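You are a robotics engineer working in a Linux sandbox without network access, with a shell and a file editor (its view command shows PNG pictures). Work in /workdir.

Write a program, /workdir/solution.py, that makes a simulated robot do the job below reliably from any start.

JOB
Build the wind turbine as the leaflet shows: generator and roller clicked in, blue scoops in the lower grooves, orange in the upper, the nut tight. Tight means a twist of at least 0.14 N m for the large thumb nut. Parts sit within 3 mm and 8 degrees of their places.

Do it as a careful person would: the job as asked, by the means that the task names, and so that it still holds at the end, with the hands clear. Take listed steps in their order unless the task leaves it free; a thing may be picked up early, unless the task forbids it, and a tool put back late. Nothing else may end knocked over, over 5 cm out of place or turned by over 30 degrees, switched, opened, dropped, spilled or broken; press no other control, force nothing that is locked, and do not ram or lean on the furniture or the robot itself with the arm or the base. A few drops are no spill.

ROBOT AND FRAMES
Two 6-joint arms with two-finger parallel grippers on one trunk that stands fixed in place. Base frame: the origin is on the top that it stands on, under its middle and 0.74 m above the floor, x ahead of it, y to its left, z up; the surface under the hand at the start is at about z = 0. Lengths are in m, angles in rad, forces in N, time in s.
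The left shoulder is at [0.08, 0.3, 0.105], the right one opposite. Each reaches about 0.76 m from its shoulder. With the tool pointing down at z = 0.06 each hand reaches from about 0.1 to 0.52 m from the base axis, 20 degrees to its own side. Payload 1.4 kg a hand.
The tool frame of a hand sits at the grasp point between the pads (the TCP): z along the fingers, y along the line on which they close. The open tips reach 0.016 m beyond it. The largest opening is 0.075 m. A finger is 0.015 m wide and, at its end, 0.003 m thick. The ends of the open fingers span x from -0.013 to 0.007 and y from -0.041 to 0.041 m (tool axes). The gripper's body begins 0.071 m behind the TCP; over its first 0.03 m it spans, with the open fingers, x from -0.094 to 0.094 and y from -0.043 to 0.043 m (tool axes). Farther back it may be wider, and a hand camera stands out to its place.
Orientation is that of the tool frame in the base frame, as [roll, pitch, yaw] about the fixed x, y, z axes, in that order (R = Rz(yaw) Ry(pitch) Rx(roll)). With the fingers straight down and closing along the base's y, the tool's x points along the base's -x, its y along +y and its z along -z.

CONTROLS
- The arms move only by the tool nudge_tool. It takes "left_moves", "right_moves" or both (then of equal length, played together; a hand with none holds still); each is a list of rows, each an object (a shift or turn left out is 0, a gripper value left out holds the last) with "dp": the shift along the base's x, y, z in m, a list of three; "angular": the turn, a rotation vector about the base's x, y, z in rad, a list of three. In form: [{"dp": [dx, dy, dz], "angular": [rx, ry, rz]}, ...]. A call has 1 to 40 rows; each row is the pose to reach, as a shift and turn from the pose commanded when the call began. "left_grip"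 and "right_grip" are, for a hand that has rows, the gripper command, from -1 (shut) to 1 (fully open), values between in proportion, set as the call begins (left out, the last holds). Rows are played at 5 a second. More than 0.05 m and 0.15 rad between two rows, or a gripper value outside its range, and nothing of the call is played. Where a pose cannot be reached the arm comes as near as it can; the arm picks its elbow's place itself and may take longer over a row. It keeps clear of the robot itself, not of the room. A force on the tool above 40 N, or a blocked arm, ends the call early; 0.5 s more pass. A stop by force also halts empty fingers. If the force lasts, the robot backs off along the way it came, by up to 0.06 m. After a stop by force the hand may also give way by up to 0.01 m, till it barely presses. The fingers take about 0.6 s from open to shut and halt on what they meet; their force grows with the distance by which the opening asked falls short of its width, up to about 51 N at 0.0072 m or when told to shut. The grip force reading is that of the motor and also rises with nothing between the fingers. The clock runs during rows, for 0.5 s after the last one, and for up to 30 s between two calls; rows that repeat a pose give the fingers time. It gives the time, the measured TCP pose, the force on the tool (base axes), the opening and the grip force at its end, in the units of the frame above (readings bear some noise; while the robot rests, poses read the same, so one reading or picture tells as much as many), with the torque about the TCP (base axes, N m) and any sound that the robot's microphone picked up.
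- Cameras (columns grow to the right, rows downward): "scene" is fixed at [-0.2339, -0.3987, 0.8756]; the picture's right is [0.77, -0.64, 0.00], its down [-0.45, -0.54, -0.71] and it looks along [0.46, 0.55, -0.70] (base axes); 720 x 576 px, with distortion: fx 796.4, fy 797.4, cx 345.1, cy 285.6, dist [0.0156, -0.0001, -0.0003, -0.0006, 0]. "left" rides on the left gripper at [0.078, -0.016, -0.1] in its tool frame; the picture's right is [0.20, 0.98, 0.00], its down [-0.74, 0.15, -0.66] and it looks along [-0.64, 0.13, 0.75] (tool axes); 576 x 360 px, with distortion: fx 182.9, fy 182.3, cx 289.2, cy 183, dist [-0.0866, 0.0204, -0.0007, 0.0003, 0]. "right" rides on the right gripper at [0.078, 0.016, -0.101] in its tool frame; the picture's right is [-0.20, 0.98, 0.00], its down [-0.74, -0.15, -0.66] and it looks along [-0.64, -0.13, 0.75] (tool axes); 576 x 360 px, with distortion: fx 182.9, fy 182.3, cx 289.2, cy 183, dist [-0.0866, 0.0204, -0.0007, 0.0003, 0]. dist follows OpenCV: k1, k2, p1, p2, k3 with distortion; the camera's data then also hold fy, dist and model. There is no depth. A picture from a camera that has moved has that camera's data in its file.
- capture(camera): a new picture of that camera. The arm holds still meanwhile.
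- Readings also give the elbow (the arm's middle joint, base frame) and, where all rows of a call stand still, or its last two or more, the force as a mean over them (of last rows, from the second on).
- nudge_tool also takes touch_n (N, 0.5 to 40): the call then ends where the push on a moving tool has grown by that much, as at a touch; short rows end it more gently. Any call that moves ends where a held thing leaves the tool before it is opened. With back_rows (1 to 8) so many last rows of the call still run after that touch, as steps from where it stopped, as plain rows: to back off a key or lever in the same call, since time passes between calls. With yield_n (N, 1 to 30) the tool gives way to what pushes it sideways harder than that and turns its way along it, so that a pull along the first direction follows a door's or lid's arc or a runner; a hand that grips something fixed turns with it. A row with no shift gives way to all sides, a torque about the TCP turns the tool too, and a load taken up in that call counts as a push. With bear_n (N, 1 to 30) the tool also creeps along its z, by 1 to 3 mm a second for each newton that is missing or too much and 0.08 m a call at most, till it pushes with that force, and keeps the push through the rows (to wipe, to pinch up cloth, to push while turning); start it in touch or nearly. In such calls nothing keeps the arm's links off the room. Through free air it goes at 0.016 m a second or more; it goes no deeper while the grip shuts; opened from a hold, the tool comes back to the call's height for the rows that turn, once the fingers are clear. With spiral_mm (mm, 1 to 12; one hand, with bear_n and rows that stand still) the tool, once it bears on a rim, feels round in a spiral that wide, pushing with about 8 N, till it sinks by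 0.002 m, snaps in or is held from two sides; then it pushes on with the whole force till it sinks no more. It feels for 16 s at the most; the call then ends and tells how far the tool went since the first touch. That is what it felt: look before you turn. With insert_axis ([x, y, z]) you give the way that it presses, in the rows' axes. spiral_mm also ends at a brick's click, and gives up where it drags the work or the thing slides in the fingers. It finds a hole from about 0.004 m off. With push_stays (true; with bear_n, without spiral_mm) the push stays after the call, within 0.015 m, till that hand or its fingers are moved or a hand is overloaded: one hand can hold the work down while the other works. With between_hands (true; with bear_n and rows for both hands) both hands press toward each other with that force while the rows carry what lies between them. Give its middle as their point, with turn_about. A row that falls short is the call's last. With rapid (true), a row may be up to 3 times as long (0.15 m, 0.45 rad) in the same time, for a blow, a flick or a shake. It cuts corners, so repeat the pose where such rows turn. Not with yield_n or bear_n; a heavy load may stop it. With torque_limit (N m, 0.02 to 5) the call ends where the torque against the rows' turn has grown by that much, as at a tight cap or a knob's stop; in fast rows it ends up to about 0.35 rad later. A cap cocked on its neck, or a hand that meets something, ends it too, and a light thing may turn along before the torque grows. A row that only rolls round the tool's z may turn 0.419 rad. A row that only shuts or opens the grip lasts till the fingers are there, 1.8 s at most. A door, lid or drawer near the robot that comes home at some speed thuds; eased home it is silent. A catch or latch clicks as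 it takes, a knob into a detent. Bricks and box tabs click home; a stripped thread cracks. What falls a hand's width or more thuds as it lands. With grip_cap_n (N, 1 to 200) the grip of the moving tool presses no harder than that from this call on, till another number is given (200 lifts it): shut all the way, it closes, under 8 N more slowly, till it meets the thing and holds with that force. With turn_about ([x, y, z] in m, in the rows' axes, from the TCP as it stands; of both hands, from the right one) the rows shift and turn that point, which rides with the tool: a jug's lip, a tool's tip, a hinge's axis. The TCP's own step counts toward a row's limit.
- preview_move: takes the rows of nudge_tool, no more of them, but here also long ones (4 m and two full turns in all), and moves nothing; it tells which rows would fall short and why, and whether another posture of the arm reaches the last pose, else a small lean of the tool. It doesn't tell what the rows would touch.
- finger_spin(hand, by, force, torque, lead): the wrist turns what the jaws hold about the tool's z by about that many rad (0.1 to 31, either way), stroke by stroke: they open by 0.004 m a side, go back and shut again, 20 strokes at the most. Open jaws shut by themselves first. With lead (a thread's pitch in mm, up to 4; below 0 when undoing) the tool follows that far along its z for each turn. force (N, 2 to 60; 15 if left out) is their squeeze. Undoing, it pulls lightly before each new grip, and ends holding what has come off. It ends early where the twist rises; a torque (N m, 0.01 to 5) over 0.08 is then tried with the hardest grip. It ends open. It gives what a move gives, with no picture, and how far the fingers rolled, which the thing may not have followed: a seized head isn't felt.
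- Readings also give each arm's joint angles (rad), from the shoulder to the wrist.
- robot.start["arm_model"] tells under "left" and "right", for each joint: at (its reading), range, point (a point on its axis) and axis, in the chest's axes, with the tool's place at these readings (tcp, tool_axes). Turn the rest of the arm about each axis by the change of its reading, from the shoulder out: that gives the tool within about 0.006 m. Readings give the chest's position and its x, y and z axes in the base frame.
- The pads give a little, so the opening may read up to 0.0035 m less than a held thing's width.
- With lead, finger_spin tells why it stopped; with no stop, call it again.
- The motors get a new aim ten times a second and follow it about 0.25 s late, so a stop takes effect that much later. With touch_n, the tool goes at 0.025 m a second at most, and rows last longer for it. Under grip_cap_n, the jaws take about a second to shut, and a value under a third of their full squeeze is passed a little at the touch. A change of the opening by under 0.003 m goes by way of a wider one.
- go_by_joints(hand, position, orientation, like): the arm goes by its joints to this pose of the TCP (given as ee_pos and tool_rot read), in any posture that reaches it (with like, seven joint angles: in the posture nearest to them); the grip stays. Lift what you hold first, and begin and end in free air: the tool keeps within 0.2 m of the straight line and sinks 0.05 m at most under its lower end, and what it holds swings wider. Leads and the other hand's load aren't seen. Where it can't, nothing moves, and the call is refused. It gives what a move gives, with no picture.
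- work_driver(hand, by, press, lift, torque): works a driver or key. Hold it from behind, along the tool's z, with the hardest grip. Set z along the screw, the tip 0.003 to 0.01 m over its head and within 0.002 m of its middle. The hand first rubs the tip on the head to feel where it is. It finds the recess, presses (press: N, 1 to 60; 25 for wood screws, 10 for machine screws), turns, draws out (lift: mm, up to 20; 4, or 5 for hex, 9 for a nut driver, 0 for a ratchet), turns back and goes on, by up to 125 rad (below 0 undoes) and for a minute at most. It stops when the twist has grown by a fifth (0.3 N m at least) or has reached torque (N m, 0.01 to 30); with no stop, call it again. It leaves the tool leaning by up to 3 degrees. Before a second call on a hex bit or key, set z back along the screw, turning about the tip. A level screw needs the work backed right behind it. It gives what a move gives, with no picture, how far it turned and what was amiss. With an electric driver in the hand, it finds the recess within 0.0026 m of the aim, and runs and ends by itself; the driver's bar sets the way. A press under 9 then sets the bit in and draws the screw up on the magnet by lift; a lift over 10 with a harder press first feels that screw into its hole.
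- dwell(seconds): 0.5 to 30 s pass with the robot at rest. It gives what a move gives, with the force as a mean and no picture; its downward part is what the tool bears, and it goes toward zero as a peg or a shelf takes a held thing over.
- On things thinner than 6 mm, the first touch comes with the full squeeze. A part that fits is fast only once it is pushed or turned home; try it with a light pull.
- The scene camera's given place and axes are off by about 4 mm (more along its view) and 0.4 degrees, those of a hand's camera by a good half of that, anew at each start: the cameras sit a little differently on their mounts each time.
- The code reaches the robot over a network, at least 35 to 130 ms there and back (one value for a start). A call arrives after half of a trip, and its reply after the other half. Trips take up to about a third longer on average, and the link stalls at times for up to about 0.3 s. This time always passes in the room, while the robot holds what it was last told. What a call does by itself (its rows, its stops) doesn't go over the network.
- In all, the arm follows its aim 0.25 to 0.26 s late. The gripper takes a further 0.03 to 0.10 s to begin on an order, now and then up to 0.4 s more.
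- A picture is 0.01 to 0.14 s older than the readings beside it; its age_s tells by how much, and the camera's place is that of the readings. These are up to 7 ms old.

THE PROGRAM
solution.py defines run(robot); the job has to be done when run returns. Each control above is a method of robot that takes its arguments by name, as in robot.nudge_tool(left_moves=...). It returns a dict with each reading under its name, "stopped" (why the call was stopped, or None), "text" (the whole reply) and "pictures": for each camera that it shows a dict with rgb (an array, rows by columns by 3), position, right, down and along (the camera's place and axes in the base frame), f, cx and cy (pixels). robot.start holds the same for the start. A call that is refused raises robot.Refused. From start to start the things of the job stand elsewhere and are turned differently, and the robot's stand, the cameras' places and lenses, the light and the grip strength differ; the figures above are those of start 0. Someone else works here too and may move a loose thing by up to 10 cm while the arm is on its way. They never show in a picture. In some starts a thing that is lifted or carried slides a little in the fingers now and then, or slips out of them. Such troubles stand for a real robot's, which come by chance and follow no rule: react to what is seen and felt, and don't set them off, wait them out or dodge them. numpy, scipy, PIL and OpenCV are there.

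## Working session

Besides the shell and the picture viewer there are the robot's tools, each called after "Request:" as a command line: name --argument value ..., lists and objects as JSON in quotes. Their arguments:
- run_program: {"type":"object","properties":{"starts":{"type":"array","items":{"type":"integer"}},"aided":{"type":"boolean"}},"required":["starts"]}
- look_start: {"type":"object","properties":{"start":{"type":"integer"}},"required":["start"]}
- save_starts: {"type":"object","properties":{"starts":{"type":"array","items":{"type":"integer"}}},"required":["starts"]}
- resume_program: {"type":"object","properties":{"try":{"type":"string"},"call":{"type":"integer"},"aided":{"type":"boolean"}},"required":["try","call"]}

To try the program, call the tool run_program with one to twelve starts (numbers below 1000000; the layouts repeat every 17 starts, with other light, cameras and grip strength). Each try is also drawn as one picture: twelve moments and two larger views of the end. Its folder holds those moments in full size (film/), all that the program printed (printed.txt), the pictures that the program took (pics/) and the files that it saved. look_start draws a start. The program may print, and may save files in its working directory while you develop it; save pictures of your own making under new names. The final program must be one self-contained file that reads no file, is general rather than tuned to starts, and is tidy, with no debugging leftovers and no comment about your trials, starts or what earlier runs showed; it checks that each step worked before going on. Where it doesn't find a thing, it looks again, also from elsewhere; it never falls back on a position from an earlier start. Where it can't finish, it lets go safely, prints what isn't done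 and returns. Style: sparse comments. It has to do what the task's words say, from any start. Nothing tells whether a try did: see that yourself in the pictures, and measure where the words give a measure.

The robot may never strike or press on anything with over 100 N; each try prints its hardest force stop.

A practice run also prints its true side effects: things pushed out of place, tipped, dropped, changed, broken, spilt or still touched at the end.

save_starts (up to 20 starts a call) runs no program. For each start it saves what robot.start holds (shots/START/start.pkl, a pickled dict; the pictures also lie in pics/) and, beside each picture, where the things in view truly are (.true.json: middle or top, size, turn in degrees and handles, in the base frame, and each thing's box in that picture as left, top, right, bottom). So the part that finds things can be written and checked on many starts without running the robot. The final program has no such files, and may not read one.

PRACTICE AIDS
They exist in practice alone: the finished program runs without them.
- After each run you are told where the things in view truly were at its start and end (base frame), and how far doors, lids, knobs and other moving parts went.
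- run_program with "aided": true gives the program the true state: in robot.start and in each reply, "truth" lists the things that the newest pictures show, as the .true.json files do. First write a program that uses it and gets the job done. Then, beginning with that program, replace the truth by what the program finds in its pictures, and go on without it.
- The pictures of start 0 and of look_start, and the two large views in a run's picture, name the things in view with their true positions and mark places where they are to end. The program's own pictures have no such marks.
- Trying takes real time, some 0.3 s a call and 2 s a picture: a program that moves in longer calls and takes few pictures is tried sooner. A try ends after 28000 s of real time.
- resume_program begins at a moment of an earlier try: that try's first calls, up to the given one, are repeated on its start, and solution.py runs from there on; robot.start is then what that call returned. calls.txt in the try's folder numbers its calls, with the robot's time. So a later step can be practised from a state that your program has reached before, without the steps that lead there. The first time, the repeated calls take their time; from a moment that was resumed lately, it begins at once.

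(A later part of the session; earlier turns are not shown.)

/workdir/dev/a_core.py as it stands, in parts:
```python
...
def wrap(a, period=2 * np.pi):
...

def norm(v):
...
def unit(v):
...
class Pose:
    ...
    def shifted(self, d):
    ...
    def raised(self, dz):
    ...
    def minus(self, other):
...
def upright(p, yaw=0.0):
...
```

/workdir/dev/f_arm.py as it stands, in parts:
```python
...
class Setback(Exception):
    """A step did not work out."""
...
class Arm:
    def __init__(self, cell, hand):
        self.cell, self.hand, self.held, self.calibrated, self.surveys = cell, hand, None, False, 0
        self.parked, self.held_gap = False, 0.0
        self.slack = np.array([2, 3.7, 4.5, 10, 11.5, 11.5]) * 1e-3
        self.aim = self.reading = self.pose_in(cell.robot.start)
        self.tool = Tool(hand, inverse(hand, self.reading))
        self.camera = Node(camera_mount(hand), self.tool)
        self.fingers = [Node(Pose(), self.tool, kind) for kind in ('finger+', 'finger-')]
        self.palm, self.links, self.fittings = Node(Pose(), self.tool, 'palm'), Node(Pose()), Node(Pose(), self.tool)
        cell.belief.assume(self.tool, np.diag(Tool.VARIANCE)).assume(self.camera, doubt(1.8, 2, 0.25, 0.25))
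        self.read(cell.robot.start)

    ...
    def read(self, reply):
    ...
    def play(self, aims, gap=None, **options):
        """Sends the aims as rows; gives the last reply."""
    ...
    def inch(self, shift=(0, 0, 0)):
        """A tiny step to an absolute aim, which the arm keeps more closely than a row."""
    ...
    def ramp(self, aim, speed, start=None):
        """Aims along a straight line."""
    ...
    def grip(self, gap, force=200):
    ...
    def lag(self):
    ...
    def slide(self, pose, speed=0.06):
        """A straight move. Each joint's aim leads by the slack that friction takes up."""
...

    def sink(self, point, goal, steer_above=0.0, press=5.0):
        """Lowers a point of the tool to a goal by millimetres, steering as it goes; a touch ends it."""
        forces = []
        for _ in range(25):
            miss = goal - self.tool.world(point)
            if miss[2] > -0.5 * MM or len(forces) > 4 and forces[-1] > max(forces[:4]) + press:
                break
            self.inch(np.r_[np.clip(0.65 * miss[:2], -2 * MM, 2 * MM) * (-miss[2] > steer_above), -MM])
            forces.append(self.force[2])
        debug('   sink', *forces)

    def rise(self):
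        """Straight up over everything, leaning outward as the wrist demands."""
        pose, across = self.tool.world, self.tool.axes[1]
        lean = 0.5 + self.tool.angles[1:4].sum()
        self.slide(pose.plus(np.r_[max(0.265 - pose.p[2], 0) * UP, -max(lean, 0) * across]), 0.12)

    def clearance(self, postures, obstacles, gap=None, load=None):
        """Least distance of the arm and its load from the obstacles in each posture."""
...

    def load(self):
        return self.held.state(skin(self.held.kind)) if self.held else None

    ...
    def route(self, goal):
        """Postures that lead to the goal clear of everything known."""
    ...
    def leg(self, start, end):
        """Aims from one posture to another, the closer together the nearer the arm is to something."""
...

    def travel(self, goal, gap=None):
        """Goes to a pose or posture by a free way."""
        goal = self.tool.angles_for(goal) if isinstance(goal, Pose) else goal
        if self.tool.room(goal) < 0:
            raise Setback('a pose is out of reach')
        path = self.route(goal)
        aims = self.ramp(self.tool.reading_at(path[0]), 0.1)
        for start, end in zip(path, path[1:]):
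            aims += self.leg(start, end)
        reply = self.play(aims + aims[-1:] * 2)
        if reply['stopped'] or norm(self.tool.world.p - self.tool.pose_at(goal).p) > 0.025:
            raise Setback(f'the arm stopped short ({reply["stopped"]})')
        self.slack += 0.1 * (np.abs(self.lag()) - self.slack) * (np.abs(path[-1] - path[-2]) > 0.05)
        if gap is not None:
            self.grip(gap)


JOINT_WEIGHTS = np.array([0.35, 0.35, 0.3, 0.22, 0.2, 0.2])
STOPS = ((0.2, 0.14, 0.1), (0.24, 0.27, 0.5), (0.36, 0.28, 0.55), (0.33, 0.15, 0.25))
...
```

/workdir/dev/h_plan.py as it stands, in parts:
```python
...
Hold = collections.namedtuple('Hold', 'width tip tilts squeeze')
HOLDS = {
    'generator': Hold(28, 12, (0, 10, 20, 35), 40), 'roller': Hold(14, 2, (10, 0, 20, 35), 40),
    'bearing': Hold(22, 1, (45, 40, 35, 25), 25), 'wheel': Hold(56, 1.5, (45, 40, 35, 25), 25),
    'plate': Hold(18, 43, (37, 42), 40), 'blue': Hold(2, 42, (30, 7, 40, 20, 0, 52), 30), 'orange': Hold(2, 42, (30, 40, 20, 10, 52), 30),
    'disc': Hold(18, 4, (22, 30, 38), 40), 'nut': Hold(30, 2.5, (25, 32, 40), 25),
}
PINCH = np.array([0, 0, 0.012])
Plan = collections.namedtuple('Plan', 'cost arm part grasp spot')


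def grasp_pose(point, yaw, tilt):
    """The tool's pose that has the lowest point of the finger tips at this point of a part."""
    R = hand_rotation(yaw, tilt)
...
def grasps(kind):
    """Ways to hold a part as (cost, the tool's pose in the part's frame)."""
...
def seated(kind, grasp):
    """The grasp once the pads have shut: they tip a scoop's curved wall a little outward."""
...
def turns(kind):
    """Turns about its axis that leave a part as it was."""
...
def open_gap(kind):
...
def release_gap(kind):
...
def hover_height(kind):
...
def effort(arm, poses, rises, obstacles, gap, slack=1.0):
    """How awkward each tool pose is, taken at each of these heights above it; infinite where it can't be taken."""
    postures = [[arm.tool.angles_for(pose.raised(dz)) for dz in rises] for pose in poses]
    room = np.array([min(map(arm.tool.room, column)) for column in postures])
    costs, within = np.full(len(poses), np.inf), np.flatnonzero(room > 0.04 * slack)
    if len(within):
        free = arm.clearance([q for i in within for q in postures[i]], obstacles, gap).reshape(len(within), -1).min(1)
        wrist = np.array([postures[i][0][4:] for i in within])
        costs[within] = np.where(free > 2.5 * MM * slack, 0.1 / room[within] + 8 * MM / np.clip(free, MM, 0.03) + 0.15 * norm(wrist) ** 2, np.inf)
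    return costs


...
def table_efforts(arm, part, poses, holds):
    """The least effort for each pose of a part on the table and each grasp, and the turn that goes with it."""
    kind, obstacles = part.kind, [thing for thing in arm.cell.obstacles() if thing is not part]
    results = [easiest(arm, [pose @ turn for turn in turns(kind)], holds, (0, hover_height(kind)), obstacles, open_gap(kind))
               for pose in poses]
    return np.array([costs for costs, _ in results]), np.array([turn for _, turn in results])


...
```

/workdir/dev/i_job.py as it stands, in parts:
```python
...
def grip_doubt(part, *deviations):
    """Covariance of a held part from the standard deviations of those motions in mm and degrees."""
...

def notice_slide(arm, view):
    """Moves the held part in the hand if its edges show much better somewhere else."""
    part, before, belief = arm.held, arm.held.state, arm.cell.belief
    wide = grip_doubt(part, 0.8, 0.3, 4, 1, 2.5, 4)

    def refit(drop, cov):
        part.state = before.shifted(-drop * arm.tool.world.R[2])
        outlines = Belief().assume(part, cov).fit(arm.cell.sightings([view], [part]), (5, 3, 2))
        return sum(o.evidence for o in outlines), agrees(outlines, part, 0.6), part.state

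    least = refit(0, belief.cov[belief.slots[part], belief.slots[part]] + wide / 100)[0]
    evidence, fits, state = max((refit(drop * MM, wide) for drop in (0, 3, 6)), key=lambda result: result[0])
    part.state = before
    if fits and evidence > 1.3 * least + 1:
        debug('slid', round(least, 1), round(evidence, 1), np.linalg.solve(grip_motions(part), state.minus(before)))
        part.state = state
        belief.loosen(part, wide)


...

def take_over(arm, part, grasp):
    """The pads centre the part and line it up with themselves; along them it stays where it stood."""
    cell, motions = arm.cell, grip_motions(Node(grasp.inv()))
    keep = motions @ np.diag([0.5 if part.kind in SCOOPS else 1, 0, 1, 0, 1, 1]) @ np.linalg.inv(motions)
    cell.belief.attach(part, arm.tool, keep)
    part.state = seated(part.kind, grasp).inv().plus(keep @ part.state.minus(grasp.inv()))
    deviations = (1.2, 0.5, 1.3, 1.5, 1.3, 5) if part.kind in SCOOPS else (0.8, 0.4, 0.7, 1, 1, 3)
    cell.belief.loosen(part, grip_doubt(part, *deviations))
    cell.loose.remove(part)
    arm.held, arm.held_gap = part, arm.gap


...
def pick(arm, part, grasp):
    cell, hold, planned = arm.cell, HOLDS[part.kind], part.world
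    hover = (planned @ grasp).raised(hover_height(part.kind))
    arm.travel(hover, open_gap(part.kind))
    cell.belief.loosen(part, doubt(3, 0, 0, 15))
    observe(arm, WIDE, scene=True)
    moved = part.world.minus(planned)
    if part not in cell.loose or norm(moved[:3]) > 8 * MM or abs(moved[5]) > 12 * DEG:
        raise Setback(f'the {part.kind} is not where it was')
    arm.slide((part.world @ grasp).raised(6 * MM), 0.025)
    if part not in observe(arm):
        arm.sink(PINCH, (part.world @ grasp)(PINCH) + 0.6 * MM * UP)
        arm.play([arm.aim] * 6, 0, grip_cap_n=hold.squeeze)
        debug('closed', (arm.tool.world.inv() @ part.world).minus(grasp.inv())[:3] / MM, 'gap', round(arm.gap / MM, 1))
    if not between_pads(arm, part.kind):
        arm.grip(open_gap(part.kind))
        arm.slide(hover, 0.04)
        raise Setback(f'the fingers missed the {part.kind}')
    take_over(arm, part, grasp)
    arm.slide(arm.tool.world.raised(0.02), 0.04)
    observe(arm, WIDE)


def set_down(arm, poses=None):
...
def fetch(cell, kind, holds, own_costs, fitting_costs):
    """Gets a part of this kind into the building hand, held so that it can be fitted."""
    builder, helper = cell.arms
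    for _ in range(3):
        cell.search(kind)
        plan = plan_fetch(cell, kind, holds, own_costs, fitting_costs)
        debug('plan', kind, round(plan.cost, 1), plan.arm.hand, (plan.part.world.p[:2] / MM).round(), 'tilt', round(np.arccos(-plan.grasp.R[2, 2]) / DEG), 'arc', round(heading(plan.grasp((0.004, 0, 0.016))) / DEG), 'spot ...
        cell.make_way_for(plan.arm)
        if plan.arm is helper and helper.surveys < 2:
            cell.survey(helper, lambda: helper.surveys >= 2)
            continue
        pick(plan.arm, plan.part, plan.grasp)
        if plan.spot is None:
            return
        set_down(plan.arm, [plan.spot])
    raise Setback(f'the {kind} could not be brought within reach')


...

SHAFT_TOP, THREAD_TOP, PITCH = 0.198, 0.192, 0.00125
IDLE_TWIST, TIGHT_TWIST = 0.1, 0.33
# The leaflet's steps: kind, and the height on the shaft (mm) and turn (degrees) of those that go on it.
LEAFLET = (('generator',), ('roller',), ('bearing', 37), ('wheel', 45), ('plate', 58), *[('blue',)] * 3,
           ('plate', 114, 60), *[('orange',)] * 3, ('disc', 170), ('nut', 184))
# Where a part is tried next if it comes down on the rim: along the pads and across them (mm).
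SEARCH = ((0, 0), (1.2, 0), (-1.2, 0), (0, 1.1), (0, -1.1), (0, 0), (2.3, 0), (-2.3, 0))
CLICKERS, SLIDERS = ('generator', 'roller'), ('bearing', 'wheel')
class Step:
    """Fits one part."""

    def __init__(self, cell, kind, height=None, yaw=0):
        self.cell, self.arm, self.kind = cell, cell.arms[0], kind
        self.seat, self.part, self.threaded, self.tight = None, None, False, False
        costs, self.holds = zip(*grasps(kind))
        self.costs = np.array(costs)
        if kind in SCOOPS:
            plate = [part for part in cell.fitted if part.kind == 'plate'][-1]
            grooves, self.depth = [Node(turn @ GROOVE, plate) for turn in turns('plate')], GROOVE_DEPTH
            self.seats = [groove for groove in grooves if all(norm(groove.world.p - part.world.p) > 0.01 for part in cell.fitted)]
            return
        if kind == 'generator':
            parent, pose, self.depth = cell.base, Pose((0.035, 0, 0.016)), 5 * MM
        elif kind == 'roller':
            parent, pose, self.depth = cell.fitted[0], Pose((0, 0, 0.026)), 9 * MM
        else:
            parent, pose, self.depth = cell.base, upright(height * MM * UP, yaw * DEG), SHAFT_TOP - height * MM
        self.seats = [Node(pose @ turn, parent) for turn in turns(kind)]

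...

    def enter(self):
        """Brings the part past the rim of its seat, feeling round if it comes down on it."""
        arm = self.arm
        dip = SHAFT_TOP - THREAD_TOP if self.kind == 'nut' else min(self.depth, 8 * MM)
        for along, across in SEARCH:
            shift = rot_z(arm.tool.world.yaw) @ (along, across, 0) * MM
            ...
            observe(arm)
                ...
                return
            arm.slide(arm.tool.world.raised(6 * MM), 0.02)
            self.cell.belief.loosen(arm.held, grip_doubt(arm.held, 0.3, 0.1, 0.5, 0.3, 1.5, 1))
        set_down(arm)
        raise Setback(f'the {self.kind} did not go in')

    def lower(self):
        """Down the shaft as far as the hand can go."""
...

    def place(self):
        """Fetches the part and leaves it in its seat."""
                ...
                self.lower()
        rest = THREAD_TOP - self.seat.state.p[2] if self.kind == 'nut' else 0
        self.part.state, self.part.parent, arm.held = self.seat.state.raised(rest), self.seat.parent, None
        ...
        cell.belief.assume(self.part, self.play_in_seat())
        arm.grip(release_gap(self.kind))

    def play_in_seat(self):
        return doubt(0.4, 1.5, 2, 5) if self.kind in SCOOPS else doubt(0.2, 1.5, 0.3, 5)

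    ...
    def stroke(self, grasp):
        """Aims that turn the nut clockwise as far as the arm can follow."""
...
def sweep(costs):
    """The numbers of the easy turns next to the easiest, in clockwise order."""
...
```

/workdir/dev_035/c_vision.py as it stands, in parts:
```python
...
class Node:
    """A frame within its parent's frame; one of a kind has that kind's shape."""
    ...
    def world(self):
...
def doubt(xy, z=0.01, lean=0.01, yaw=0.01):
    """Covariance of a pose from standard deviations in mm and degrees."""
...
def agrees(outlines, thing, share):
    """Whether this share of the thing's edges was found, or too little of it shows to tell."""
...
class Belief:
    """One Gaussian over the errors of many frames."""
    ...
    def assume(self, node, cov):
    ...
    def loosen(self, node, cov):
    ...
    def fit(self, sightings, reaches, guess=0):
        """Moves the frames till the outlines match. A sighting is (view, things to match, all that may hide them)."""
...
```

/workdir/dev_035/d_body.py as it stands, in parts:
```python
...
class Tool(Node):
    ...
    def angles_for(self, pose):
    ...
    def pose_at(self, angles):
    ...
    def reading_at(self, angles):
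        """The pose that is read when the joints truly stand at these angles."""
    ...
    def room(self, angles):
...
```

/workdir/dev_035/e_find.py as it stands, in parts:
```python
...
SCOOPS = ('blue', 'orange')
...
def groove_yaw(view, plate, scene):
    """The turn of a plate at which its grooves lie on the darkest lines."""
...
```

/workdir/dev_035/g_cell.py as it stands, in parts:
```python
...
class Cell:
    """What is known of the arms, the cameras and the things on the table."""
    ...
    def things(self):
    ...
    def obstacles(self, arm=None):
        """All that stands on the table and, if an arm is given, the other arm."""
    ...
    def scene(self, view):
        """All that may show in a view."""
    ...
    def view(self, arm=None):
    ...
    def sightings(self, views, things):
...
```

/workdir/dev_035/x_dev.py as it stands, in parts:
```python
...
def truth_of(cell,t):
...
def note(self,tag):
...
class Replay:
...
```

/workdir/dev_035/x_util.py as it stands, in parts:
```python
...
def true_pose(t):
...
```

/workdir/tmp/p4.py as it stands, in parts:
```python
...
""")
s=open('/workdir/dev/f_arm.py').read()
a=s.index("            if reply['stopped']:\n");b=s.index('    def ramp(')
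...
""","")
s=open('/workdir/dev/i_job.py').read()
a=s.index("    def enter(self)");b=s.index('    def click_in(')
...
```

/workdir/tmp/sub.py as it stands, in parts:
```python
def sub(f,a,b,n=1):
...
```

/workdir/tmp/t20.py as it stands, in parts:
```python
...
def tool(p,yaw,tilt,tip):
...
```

```bash
cd /workdir && cp -r dev dev_036 && PYTHONPATH=tmp python3 - <<'EOF'
from sub import sub
s=open('dev/f_arm.py').read()
a=s.index('    def sink(');b=s.index('    def rise(')
s=s[:a]+'''    def sink(self, point, goal, steer_above=0.0, press=5.0):
        """Lowers a point of the tool to a goal by millimetres, steering as it goes. At a touch it eases off and ends."""
        forces, leads = [], []
        for count in range(25):
            miss = goal - self.tool.world(point)
            if miss[2] > -0.5 * MM:
                break
            self.inch(np.r_[np.clip(0.65 * miss[:2], -2 * MM, 2 * MM) * (-miss[2] > steer_above), -MM])
            forces.append(self.force[2])
            leads.append(self.aim.p - self.reading.p)
            strain = leads[-1] - np.median(leads[:4], axis=0)
            if count > 3 and (forces[-1] > max(forces[:4]) + press or norm(strain) > (1.5 + 0.4 * press) * MM):
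                self.inch(-0.8 * strain)
                break
        debug('   sink', *forces)

'''+s[b:]
open('dev/f_arm.py','w').write(s)
sub('f_arm',"self.parked, self.held_gap = False, 0.0","self.parked, self.held_gap, self.goal, self.shunned = False, 0.0, None, []")
sub('f_arm','''        """Goes to a pose or posture by a free way."""
        goal = self.tool.angles_for(goal) if isinstance(goal, Pose) else goal
''','''        """Goes to a pose or posture by a free way."""
        if isinstance(goal, Pose):
            self.goal, goal = goal, self.tool.angles_for(goal)
''')
sub('f_arm','''    def load(self):''','''    def can_take(self, pose, margin, gap=None):
        angles = self.tool.angles_for(pose)
        return self.tool.room(angles) > 0.02 and self.clearance([angles], self.cell.obstacles(self), gap)[0] > margin

    def dislike(self, pose):
        """An added cost for poses like those at which something has gone wrong."""
        return sum(5 * np.exp(-norm(pose.minus(other) / np.repeat([0.08, 0.45], 3)) ** 2) for other in self.shunned)

    def load(self):''')
sub('h_plan','''        costs[within] = np.where(free > 2.5 * MM * slack, 0.1 / room[within] + 8 * MM / np.clip(free, MM, 0.03) + 0.15 * norm(wrist) ** 2, np.inf)
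''','''        costs[within] = 0.1 / room[within] + 8 * MM / np.clip(free, MM, 0.03) + 0.15 * norm(wrist) ** 2
        costs[within] += np.where(free > 2.5 * MM * slack, [arm.dislike(poses[i]) for i in within], np.inf)
''')
s=open('dev/h_plan.py').read()
a=s.index('HOLDS = {');b=s.index('PINCH =')
s=s[:a]+'''HOLDS = {
    'generator': Hold(28, 12, (0, 10, 20, 35, 50), 40),
    'roller': Hold(14, 2, (10, 0, 20, 35, 50), 40),
    'bearing': Hold(22, 1, (45, 40, 35, 25, 10, 0), 25),
    'wheel': Hold(56, 1.5, (45, 40, 35, 25, 10, 0), 25),
    'plate': Hold(18, 43, (37, 42, 20, 0, 55), 40),
    'blue': Hold(2, 42, (30, 7, 40, 20, 0, 52), 30),
    'orange': Hold(2, 42, (30, 40, 20, 10, 52, 0), 30),
    'disc': Hold(18, 4, (22, 30, 38, 10, 0), 40),
    'nut': Hold(30, 2.5, (25, 32, 40, 10, 0), 25),
}
'''+s[b:]
s=s.replace("holds, (0, hover_height(kind)), obstacles","holds, np.linspace(0, hover_height(kind), 3), obstacles")
open('dev/h_plan.py','w').write(s)

s=open('dev/i_job.py').read()
a=s.index('def notice_slide(');b=s.index('def take_over(')
s=s[:a]+'''def notice_shift(cell, views, things, guesses, wide):
    """Moves the first of the things, which carries the others, if their edges show much better somewhere else."""
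    part, before, belief = things[0], things[0].state, cell.belief

    def refit(state, cov):
        part.state = state
        outlines = Belief().assume(part, cov).fit(cell.sightings(views, things), (5, 3, 2))
        return sum(o.evidence for o in outlines), agrees(outlines, None, 0.6), part.state

    least = refit(before, belief.cov[belief.slots[part], belief.slots[part]] + wide / 100)[0]
    evidence, fits, state = max((refit(guess, wide) for guess in guesses), key=lambda result: result[0])
    part.state = before
    if fits and evidence > 1.3 * least + 1:
        debug('slid', part.kind, round(least, 1), round(evidence, 1), state.minus(before) / np.repeat([MM, DEG], 3))
        part.state = state
        belief.loosen(part, wide)


def observe(arm, reaches=(5, 3, 2), scene=False):
    """Looks with the hand's camera, and with the scene's if asked; gives the things that are not where expected."""
    views, part = [arm.cell.view(arm)] + ([arm.cell.view()] if scene else []), arm.held
    if part and part.kind != 'bearing':
        slides = [part.state.shifted(-drop * MM * arm.tool.world.R[2]) for drop in (0, 3, 6)]
        notice_shift(arm.cell, views[:1], [part], slides, grip_doubt(part, 0.8, 0.3, 4, 1, 2.5, 4))
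    return arm.cell.look(*views, reaches=reaches)


'''+s[b:]
open('tmp/i_job_new.py','w').write(s)
EOF
cat > tmp/t40.py <<'EOF'
"""evidence of plate + scoops against plate yaw, at the approach views of recorded runs"""
import sys;sys.path.insert(0,'/workdir/dev_036')
import os;os.chdir('/workdir/tmp/f')
import c_vision,i_job
from x_dev import *
import contextlib,io
run,k=sys.argv[1],int(sys.argv[2])
r=Replay(run);cell=load(r,f'{run}/state_s{k}');r.n=cell.robot.n
look=Cell.look;out=[]
def mylook(self,*views,reaches=(5,3,2)):
    odd=look(self,*views,reaches=reaches);a=self.arms[0]
    if a.held and norm((a.held.world.p-self.base.world.p)[:2])<.06 and len(out)<int(sys.argv[3]):
        plate=[p for p in self.fitted if p.kind=='plate'][-1];things=[plate]+[p for p in self.fitted if p.parent is plate];b=plate.state;res=[];t0=time.time()
        for d in range(-60,60,10):
            plate.state=b@upright((0,0,0),d*DEG);o=Belief().assume(plate,doubt(.01,0,0,8)).fit(self.sightings(views,things),(5,3,2))
            res.append(f"{wrap(plate.state.yaw-b.yaw)/DEG:.0f}:{sum(x.evidence for x in o):.0f}")
        plate.state=b;x=truth_of(self,plate)
        out.append(f"[{self.robot.n}] {len(views)}v true {wrap(true_pose(x).yaw-plate.world.yaw,2*np.pi/3)/DEG:.0f} groove {wrap(groove_yaw(views[0],plate,[t for t in self.scene(views[0]) if t not in things[1:]])-plate.world.yaw,2*np.pi/3)/DEG:.0f} | {' '.join(res)} {time.time()-t0:.1f}s")
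    return odd
Cell.look=mylook
with contextlib.redirect_stdout(io.StringIO()):
    try:
        for step in LEAFLET[k:k+3]: Step(cell,*step).run()
    except (EOFError,Setback) as e: out.append(str(e))
print(run,*out,sep='\n')
EOF
(python3 tmp/t40.py 036_start8 9 5 & python3 tmp/t40.py 036_start15 5 8; wait)
```

```text
036_start15
[243] 2v true 0 groove 0 | -59:26 -41:24 -29:26 -23:26 -18:25 -1:32 -0:43 -0:43 19:24 31:26 39:25 45:24 0.8s
[245] 1v true 0 groove 0 | -62:7 -53:7 -33:8 -25:9 -24:10 -12:10 0:16 -0:16 15:7 34:7 45:7 52:7 0.4s
[281] 2v true 0 groove -1 | -59:13 -45:14 -45:14 -26:15 -19:16 0:26 0:26 -0:26 -0:26 20:16 42:16 42:16 1.4s
[283] 1v true 0 groove -3 | -52:11 -45:12 -45:12 -24:12 -21:13 1:24 1:23 1:23 1:23 23:13 42:14 42:14 0.9s
[298] 1v true 1 groove -4 | -44:11 -43:11 -43:11 -23:12 -23:12 2:23 2:23 2:23 2:23 20:11 41:13 41:13 0.8s
[312] 1v true 4 groove 4 | -47:10 -42:12 -42:11 -28:11 -21:12 4:25 4:25 4:25 5:25 25:13 42:14 42:14 0.9s
[326] 1v true 4 groove 4 | -51:10 -42:12 -42:12 -31:12 -20:13 3:25 3:24 3:24 4:24 24:13 43:15 43:15 1.0s
[339] 1v true 4 groove -0 | -61:10 -42:12 -42:12 -31:12 -22:13 4:23 4:23 4:23 4:22 24:13 43:14 43:14 1.0s
the blue did not go in
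036_start8
[454] 2v true -0 groove 1 | -62:35 -40:35 -37:35 -29:34 -15:41 -12:45 -0:77 10:43 14:39 27:35 47:36 56:35 0.9s
[456] 1v true -0 groove 1 | -49:10 -40:12 -38:12 -26:11 -16:16 -12:18 0:37 12:17 12:17 30:12 37:11 59:11 0.5s
[496] 2v true 12 groove 12 | -60:26 -42:27 -41:26 -25:27 -19:30 -3:35 0:34 13:51 13:51 13:51 27:25 39:24 1.6s
[498] 1v true 12 groove 14 | -59:11 -49:11 -40:11 -32:12 -16:13 -9:14 -1:14 14:24 14:24 32:11 38:11 51:11 0.8s
[512] 1v true 13 groove 14 | -61:11 -51:11 -38:11 -34:11 -16:12 -14:12 1:13 15:24 15:24 33:11 36:11 50:11 0.9s
the orange did not go in
```

```bash
cd /workdir && cp tmp/i_job_new.py dev/i_job.py && PYTHONPATH=tmp python3 - <<'EOF'
from sub import sub
sub('i_job','''    if fits and evidence > 1.3 * least + 1:
''','''    shifted = fits and evidence > 1.3 * least + 1
    if shifted:
''')
sub('i_job','''        belief.loosen(part, wide)

''','''        belief.loosen(part, wide)
    return shifted

''')
sub('i_job','''    arm.travel(hover, open_gap(part.kind))
''','''    higher = [hover.raised(dz) for dz in np.arange(1, 6) * 0.01]
    arm.travel([hover, *itertools.takewhile(lambda pose: arm.can_take(pose, 8 * MM, gap), higher)][-1], gap)
''')
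sub('i_job',"cell, hold, planned = arm.cell, HOLDS[part.kind], part.world","cell, planned, gap = arm.cell, part.world, open_gap(part.kind)")
sub('i_job',"grip_cap_n=hold.squeeze","grip_cap_n=HOLDS[part.kind].squeeze")
sub('i_job','''        arm.grip(open_gap(part.kind))
        arm.slide(hover, 0.04)''','''        arm.grip(gap)
        arm.slide(hover, 0.04)''')
sub('i_job','''    arm.slide((part.world @ grasp).raised(6 * MM), 0.025)
''','''    arm.slide((part.world @ grasp).raised(hover_height(part.kind)), 0.05)
    arm.slide((part.world @ grasp).raised(6 * MM), 0.025)
''')
sub('i_job','''('plate', 58), *[('blue',)] * 3,
           ('plate', 114, 60), *[('orange',)] * 3,''','''('plate', 58), *[('blue', 61)] * 3,
           ('plate', 114, 60), *[('orange', 117, 60)] * 3,''')
sub('i_job',"LEAFLET = (('generator',), ('roller',),","LEAFLET = (('generator', 16), ('roller', 42),")
sub('i_job',"kind, and the height on the shaft (mm) and turn (degrees) of those that go on it.","kind, height of the part's foot (mm), and the turn of its tier (degrees).")
sub('i_job',"SEARCH = ((0, 0), (1.2, 0), (-1.2, 0), (0, 1.1), (0, -1.1), (0, 0), (2.3, 0), (-2.3, 0))","SEARCH = ((0, 0), (-1.2, 0), (1.2, 0), (-0.5, -1.1), (0.5, 1.1), (-1, 1.1), (1, -1.1), (0, 0), (-2.3, -0.5), (2.3, 0.5),\n          (-2.3, 0.8), (2.3, -0.8))")
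s=open('dev/i_job.py').read()
a=s.index('    def __init__(self, cell, kind, height');b=s.index('    def enter(self):')
s=s[:a]+'''    def __init__(self, cell, kind, height, yaw=0):
        self.cell, self.arm, self.kind, self.yaw = cell, cell.arms[0], kind, yaw * DEG
        self.seat, self.part, self.threaded, self.tight = None, None, False, False
        if kind in SCOOPS:
            plate = [part for part in cell.fitted if part.kind == 'plate'][-1]
            grooves, self.depth = [Node(turn @ GROOVE, plate) for turn in turns('plate')], GROOVE_DEPTH
            self.seats = [g for g in grooves if all(norm(g.world.p - part.world.p) > 0.01 for part in cell.fitted)]
            return
        parent, pose, self.depth = cell.base, upright(height * MM * UP, self.yaw), SHAFT_TOP - height * MM
        if kind == 'generator':
            pose, self.depth = pose.shifted(SOCKET), 5 * MM
        elif kind == 'roller':
            parent, pose, self.depth = cell.fitted[0], pose.raised(-LEAFLET[0][1] * MM), 9 * MM
        self.seats = [Node(pose @ turn, parent) for turn in turns(kind)]

    def efforts(self, holds, slack=0.5):
        """The effort of fitting with each grasp (rows) at each seat (columns)."""
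        rises = (self.depth - 0.07 if self.kind in SLIDERS else 0, self.depth + 0.012)
        poses = [seat.world @ grasp for grasp in holds for seat in self.seats]
        costs = effort(self.arm, poses, rises, self.cell.obstacles(), release_gap(self.kind), slack)
        return costs.reshape(len(holds), -1)

    def over(self, height):
        """The tool's pose that holds the part this high over its seat."""
        return self.seat.world.raised(height) @ self.arm.held.state.inv()

    def offset(self):
        return self.arm.held.world.p - self.seat.world.p

    def allow_spin(self):
        """A plate spins freely on the shaft, so any touch may turn it."""
        if self.kind in SCOOPS:
            self.cell.belief.loosen(self.seat.parent, doubt(0.1, 0, 0, 3))

    def plate_has_spun(self):
        cell, plate = self.cell, self.seat.parent
        guesses = [plate.state @ upright((0, 0, 0), yaw) for yaw in np.arange(-60, 60, 10) * DEG]
        tier = [plate] + [part for part in cell.fitted if part.parent is plate]
        return notice_shift(cell, [cell.view(self.arm)], tier, guesses, doubt(0.01, yaw=8))

    def approach(self):
        """Carries the part to the easiest of its seats; a scoop stops a little outside the rotor."""
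        arm = self.arm
        (costs,) = self.efforts([arm.held.state.inv()])
        if np.isinf(costs.min()):
            raise Setback(f'the {self.kind} sits badly in the fingers')
        self.seat = self.seats[sweep(costs)[0] if self.kind == 'nut' else costs.argmin()]
        pose = self.over(self.depth + 0.012)
        aside = pose.shifted(0.012 * unit((self.seat.world.p - self.cell.base.world.p) * (1, 1, 0)))
        arm.travel(aside if self.kind in SCOOPS and arm.can_take(aside, 2 * MM) else pose)
        self.allow_spin()
        observe(arm, (8, 4, 2), scene=True)

'''+s[b:]
s=s.replace('''            self.cell.belief.loosen(arm.held, grip_doubt(arm.held, 0.3, 0.1, 0.5, 0.3, 1.5, 1))
        set_down(arm)
''','''            self.cell.belief.loosen(arm.held, grip_doubt(arm.held, 0.3, 0.1, 0.5, 0.3, 1.5, 1))
            self.allow_spin()
''')
a=s.index('    def place(self):');b=s.index('        rest = THREAD_TOP')
s=s[:a]+'''    def true_up(self):
        """Turns the plate back to its place by the scoop that has just gone in."""
        plate = self.seat.parent
        off = wrap(self.yaw - plate.state.yaw, THIRDS[1])
        steps = int(abs(off) / (3.5 * DEG))
        for _ in range(steps):
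            before, plate.state = plate.state, plate.state @ upright((0, 0, 0), off / steps)
            if not self.arm.can_take(self.over(MM), 1.5 * MM, release_gap(self.kind)):
                plate.state = before
                break
            self.arm.slide(self.over(MM), 0.01)
            note(self, 'trued')

    def bring_in(self):
        self.approach()
        if self.kind in SCOOPS and self.plate_has_spun():
            self.approach()
        self.part, self.threaded = self.arm.held, False
        # A part that slips out this close over its seat mostly drops into it; the next look tells.
        with contextlib.suppress(Slipped):
            self.enter()
            with contextlib.suppress(Setback):
                if self.kind == 'nut':
                    self.arm.play(self.stroke(self.part.state.inv()))
                elif self.kind in SCOOPS:
                    self.true_up()
                elif self.kind not in CLICKERS:
                    self.threaded = True
                    self.lower()

    def place(self):
        """Fetches the part and leaves it in its seat. One that won't go in is put down, to be taken anew."""
        cell, arm = self.cell, self.arm
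        if not arm.held:
            costs, holds = zip(*grasps(self.kind))
            fitting = self.efforts([seated(self.kind, grasp) for grasp in holds], 1.5).min(1)
            fetch(cell, self.kind, holds, np.array(costs), fitting)
        try:
            self.bring_in()
        except Setback:
            if arm.held:
                arm.shun()
                set_down(arm)
            raise
'''+s[b:]
s=s.replace('''        arm.grip(release_gap(self.kind))

    def play_in_seat''','''        arm.grip(release_gap(self.kind))
        self.allow_spin()

    def play_in_seat''')
s=s.replace('''        pick(plan.arm, plan.part, plan.grasp)
''','''        pick(plan.arm, plan.part, plan.grasp)
''')
s=s.replace('''        arm.slide(hover, 0.04)
        raise''','''        arm.slide(hover, 0.04)
        arm.shun()
        raise''')
s=s.replace("SHAFT_TOP, THREAD_TOP, PITCH = 0.198, 0.192, 0.00125","SOCKET, SHAFT_TOP, THREAD_TOP, PITCH = (0.035, 0, 0), 0.198, 0.192, 0.00125")
open('dev/i_job.py','w').write(s)
s=open('dev/f_arm.py').read()
a=s.index('    def travel(');b=s.index('JOINT_WEIGHTS = ')
s=s[:a]+'''    def go_to(self, posture):
        """Goes to a posture by a free way."""
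        if self.tool.room(posture) < 0:
            raise Setback('a pose is out of reach')
        path = self.route(posture)
        aims = self.ramp(self.tool.reading_at(path[0]), 0.1)
        for start, end in zip(path, path[1:]):
            aims += self.leg(start, end)
        reply = self.play(aims + aims[-1:] * 2)
        if reply['stopped'] or norm(self.tool.world.p - self.tool.pose_at(posture).p) > 0.025:
            raise Setback(f'the {self.hand} arm stopped short')
        self.slack += 0.1 * (np.abs(self.lag()) - self.slack) * (np.abs(path[-1] - path[-2]) > 0.05)

    def travel(self, pose):
        self.goal = pose
        try:
            self.go_to(self.tool.angles_for(pose))
        except Setback as trouble:
            if not isinstance(trouble, Slipped):
                self.shun()
            raise

    def shun(self):
        self.shunned.append(self.goal)


'''+s[b:]
open('dev/f_arm.py','w').write(s)
sub('g_cell','arm.travel(','arm.go_to(',9)
sub('i_job',"higher)][-1], gap)\n","higher)][-1])\n    arm.grip(gap)\n")
EOF
grep -n "travel(\|go_to(" dev/[a-i]_*.py; sed -n '/^def pick/,/^def set_down/p' dev/i_job.py
```

```text
dev/f_arm.py:208:    def go_to(self, posture):
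dev/f_arm.py:221:    def travel(self, pose):
dev/f_arm.py:224:            self.go_to(self.tool.angles_for(pose))
dev/g_cell.py:139:                arm.go_to(posture)
dev/g_cell.py:153:            arm.go_to(postures[np.minimum(arm.clearance(postures, self.obstacles(arm)), 0.05).argmax()])
dev/g_cell.py:183:                arm.go_to(arm.posture(turn * SIDE[arm.hand], 0.26, 0.3, 0.6))
dev/i_job.py:71:    arm.travel([hover, *itertools.takewhile(lambda pose: arm.can_take(pose, 8 * MM, gap), higher)][-1])
dev/i_job.py:101:    arm.travel(pose.raised(0.02) @ part.state.inv())
dev/i_job.py:196:        arm.travel(aside if self.kind in SCOOPS and arm.can_take(aside, 2 * MM) else pose)
def pick(arm, part, grasp):
    cell, planned, gap = arm.cell, part.world, open_gap(part.kind)
    hover = (planned @ grasp).raised(hover_height(part.kind))
    higher = [hover.raised(dz) for dz in np.arange(1, 6) * 0.01]
    arm.travel([hover, *itertools.takewhile(lambda pose: arm.can_take(pose, 8 * MM, gap), higher)][-1])
    arm.grip(gap)
    cell.belief.loosen(part, doubt(3, 0, 0, 15))
    observe(arm, WIDE, scene=True)
    moved = part.world.minus(planned)
    if part not in cell.loose or norm(moved[:3]) > 8 * MM or abs(moved[5]) > 12 * DEG:
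        raise Setback(f'the {part.kind} is not where it was')
    arm.slide((part.world @ grasp).raised(hover_height(part.kind)), 0.05)
    arm.slide((part.world @ grasp).raised(6 * MM), 0.025)
    if part not in observe(arm):
        arm.sink(PINCH, (part.world @ grasp)(PINCH) + 0.6 * MM * UP)
        arm.play([arm.aim] * 6, 0, grip_cap_n=HOLDS[part.kind].squeeze)
        debug('closed', (arm.tool.world.inv() @ part.world).minus(grasp.inv())[:3] / MM, 'gap', round(arm.gap / MM, 1))
    if not between_pads(arm, part.kind):
        arm.grip(gap)
        arm.slide(hover, 0.04)
        arm.shun()
        raise Setback(f'the fingers missed the {part.kind}')
    take_over(arm, part, grasp)
    arm.slide(arm.tool.world.raised(0.02), 0.04)
    observe(arm, WIDE)


def set_down(arm, poses=None):
```

```bash
cd /workdir && ls && wc -l dev/*.py && cat solution.py && cat build.py
```

```text
build.py
dev
dev_029
dev_035
dev_036
dev_old
pics
runs
shots
solution.py
start0
stub.py
tmp
   166 dev/a_core.py
   223 dev/b_shapes.py
   272 dev/c_vision.py
    96 dev/d_body.py
   150 dev/e_find.py
   245 dev/f_arm.py
   191 dev/g_cell.py
   142 dev/h_plan.py
   439 dev/i_job.py
    29 dev/x_ba.py
   121 dev/x_dev.py
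    56 dev/x_fake.py
    34 dev/x_probe.py
     8 dev/x_sheet.py
    47 dev/x_util.py
  2219 total
import sys
sys.path.insert(0, '/workdir/dev')
from x_dev import devrun
def run(robot):
    devrun(robot)
"""Joins the layers into one file without the debugging lines."""
import re,sys,ast,glob
src=''
for f in sorted(glob.glob('/workdir/dev/[a-i]_*.py')):
    src+=re.sub(r'^from [a-i]_\w+ import \*\n','',open(f).read())
L=[l for l in src.split('\n') if not re.match(r'\s*(debug|note)\(',l) and not l.startswith('debug = note')]
out=[]
ind=lambda l:len(l)-len(l.lstrip())
for i,l in enumerate(L):
    if l.rstrip().endswith(':') and l.strip().startswith('if ') and (not L[i+1].strip() or ind(L[i+1])<=ind(l)): sys.exit('empty if: '+l)
    out.append(l)
src='\n'.join(out);ast.parse(src)
assert 'debug' not in src and 'note(' not in src
open(sys.argv[1] if len(sys.argv)>1 else '/workdir/solution.py','w').write(src);print(len(out),'lines; longest',max(map(len,out)))
```

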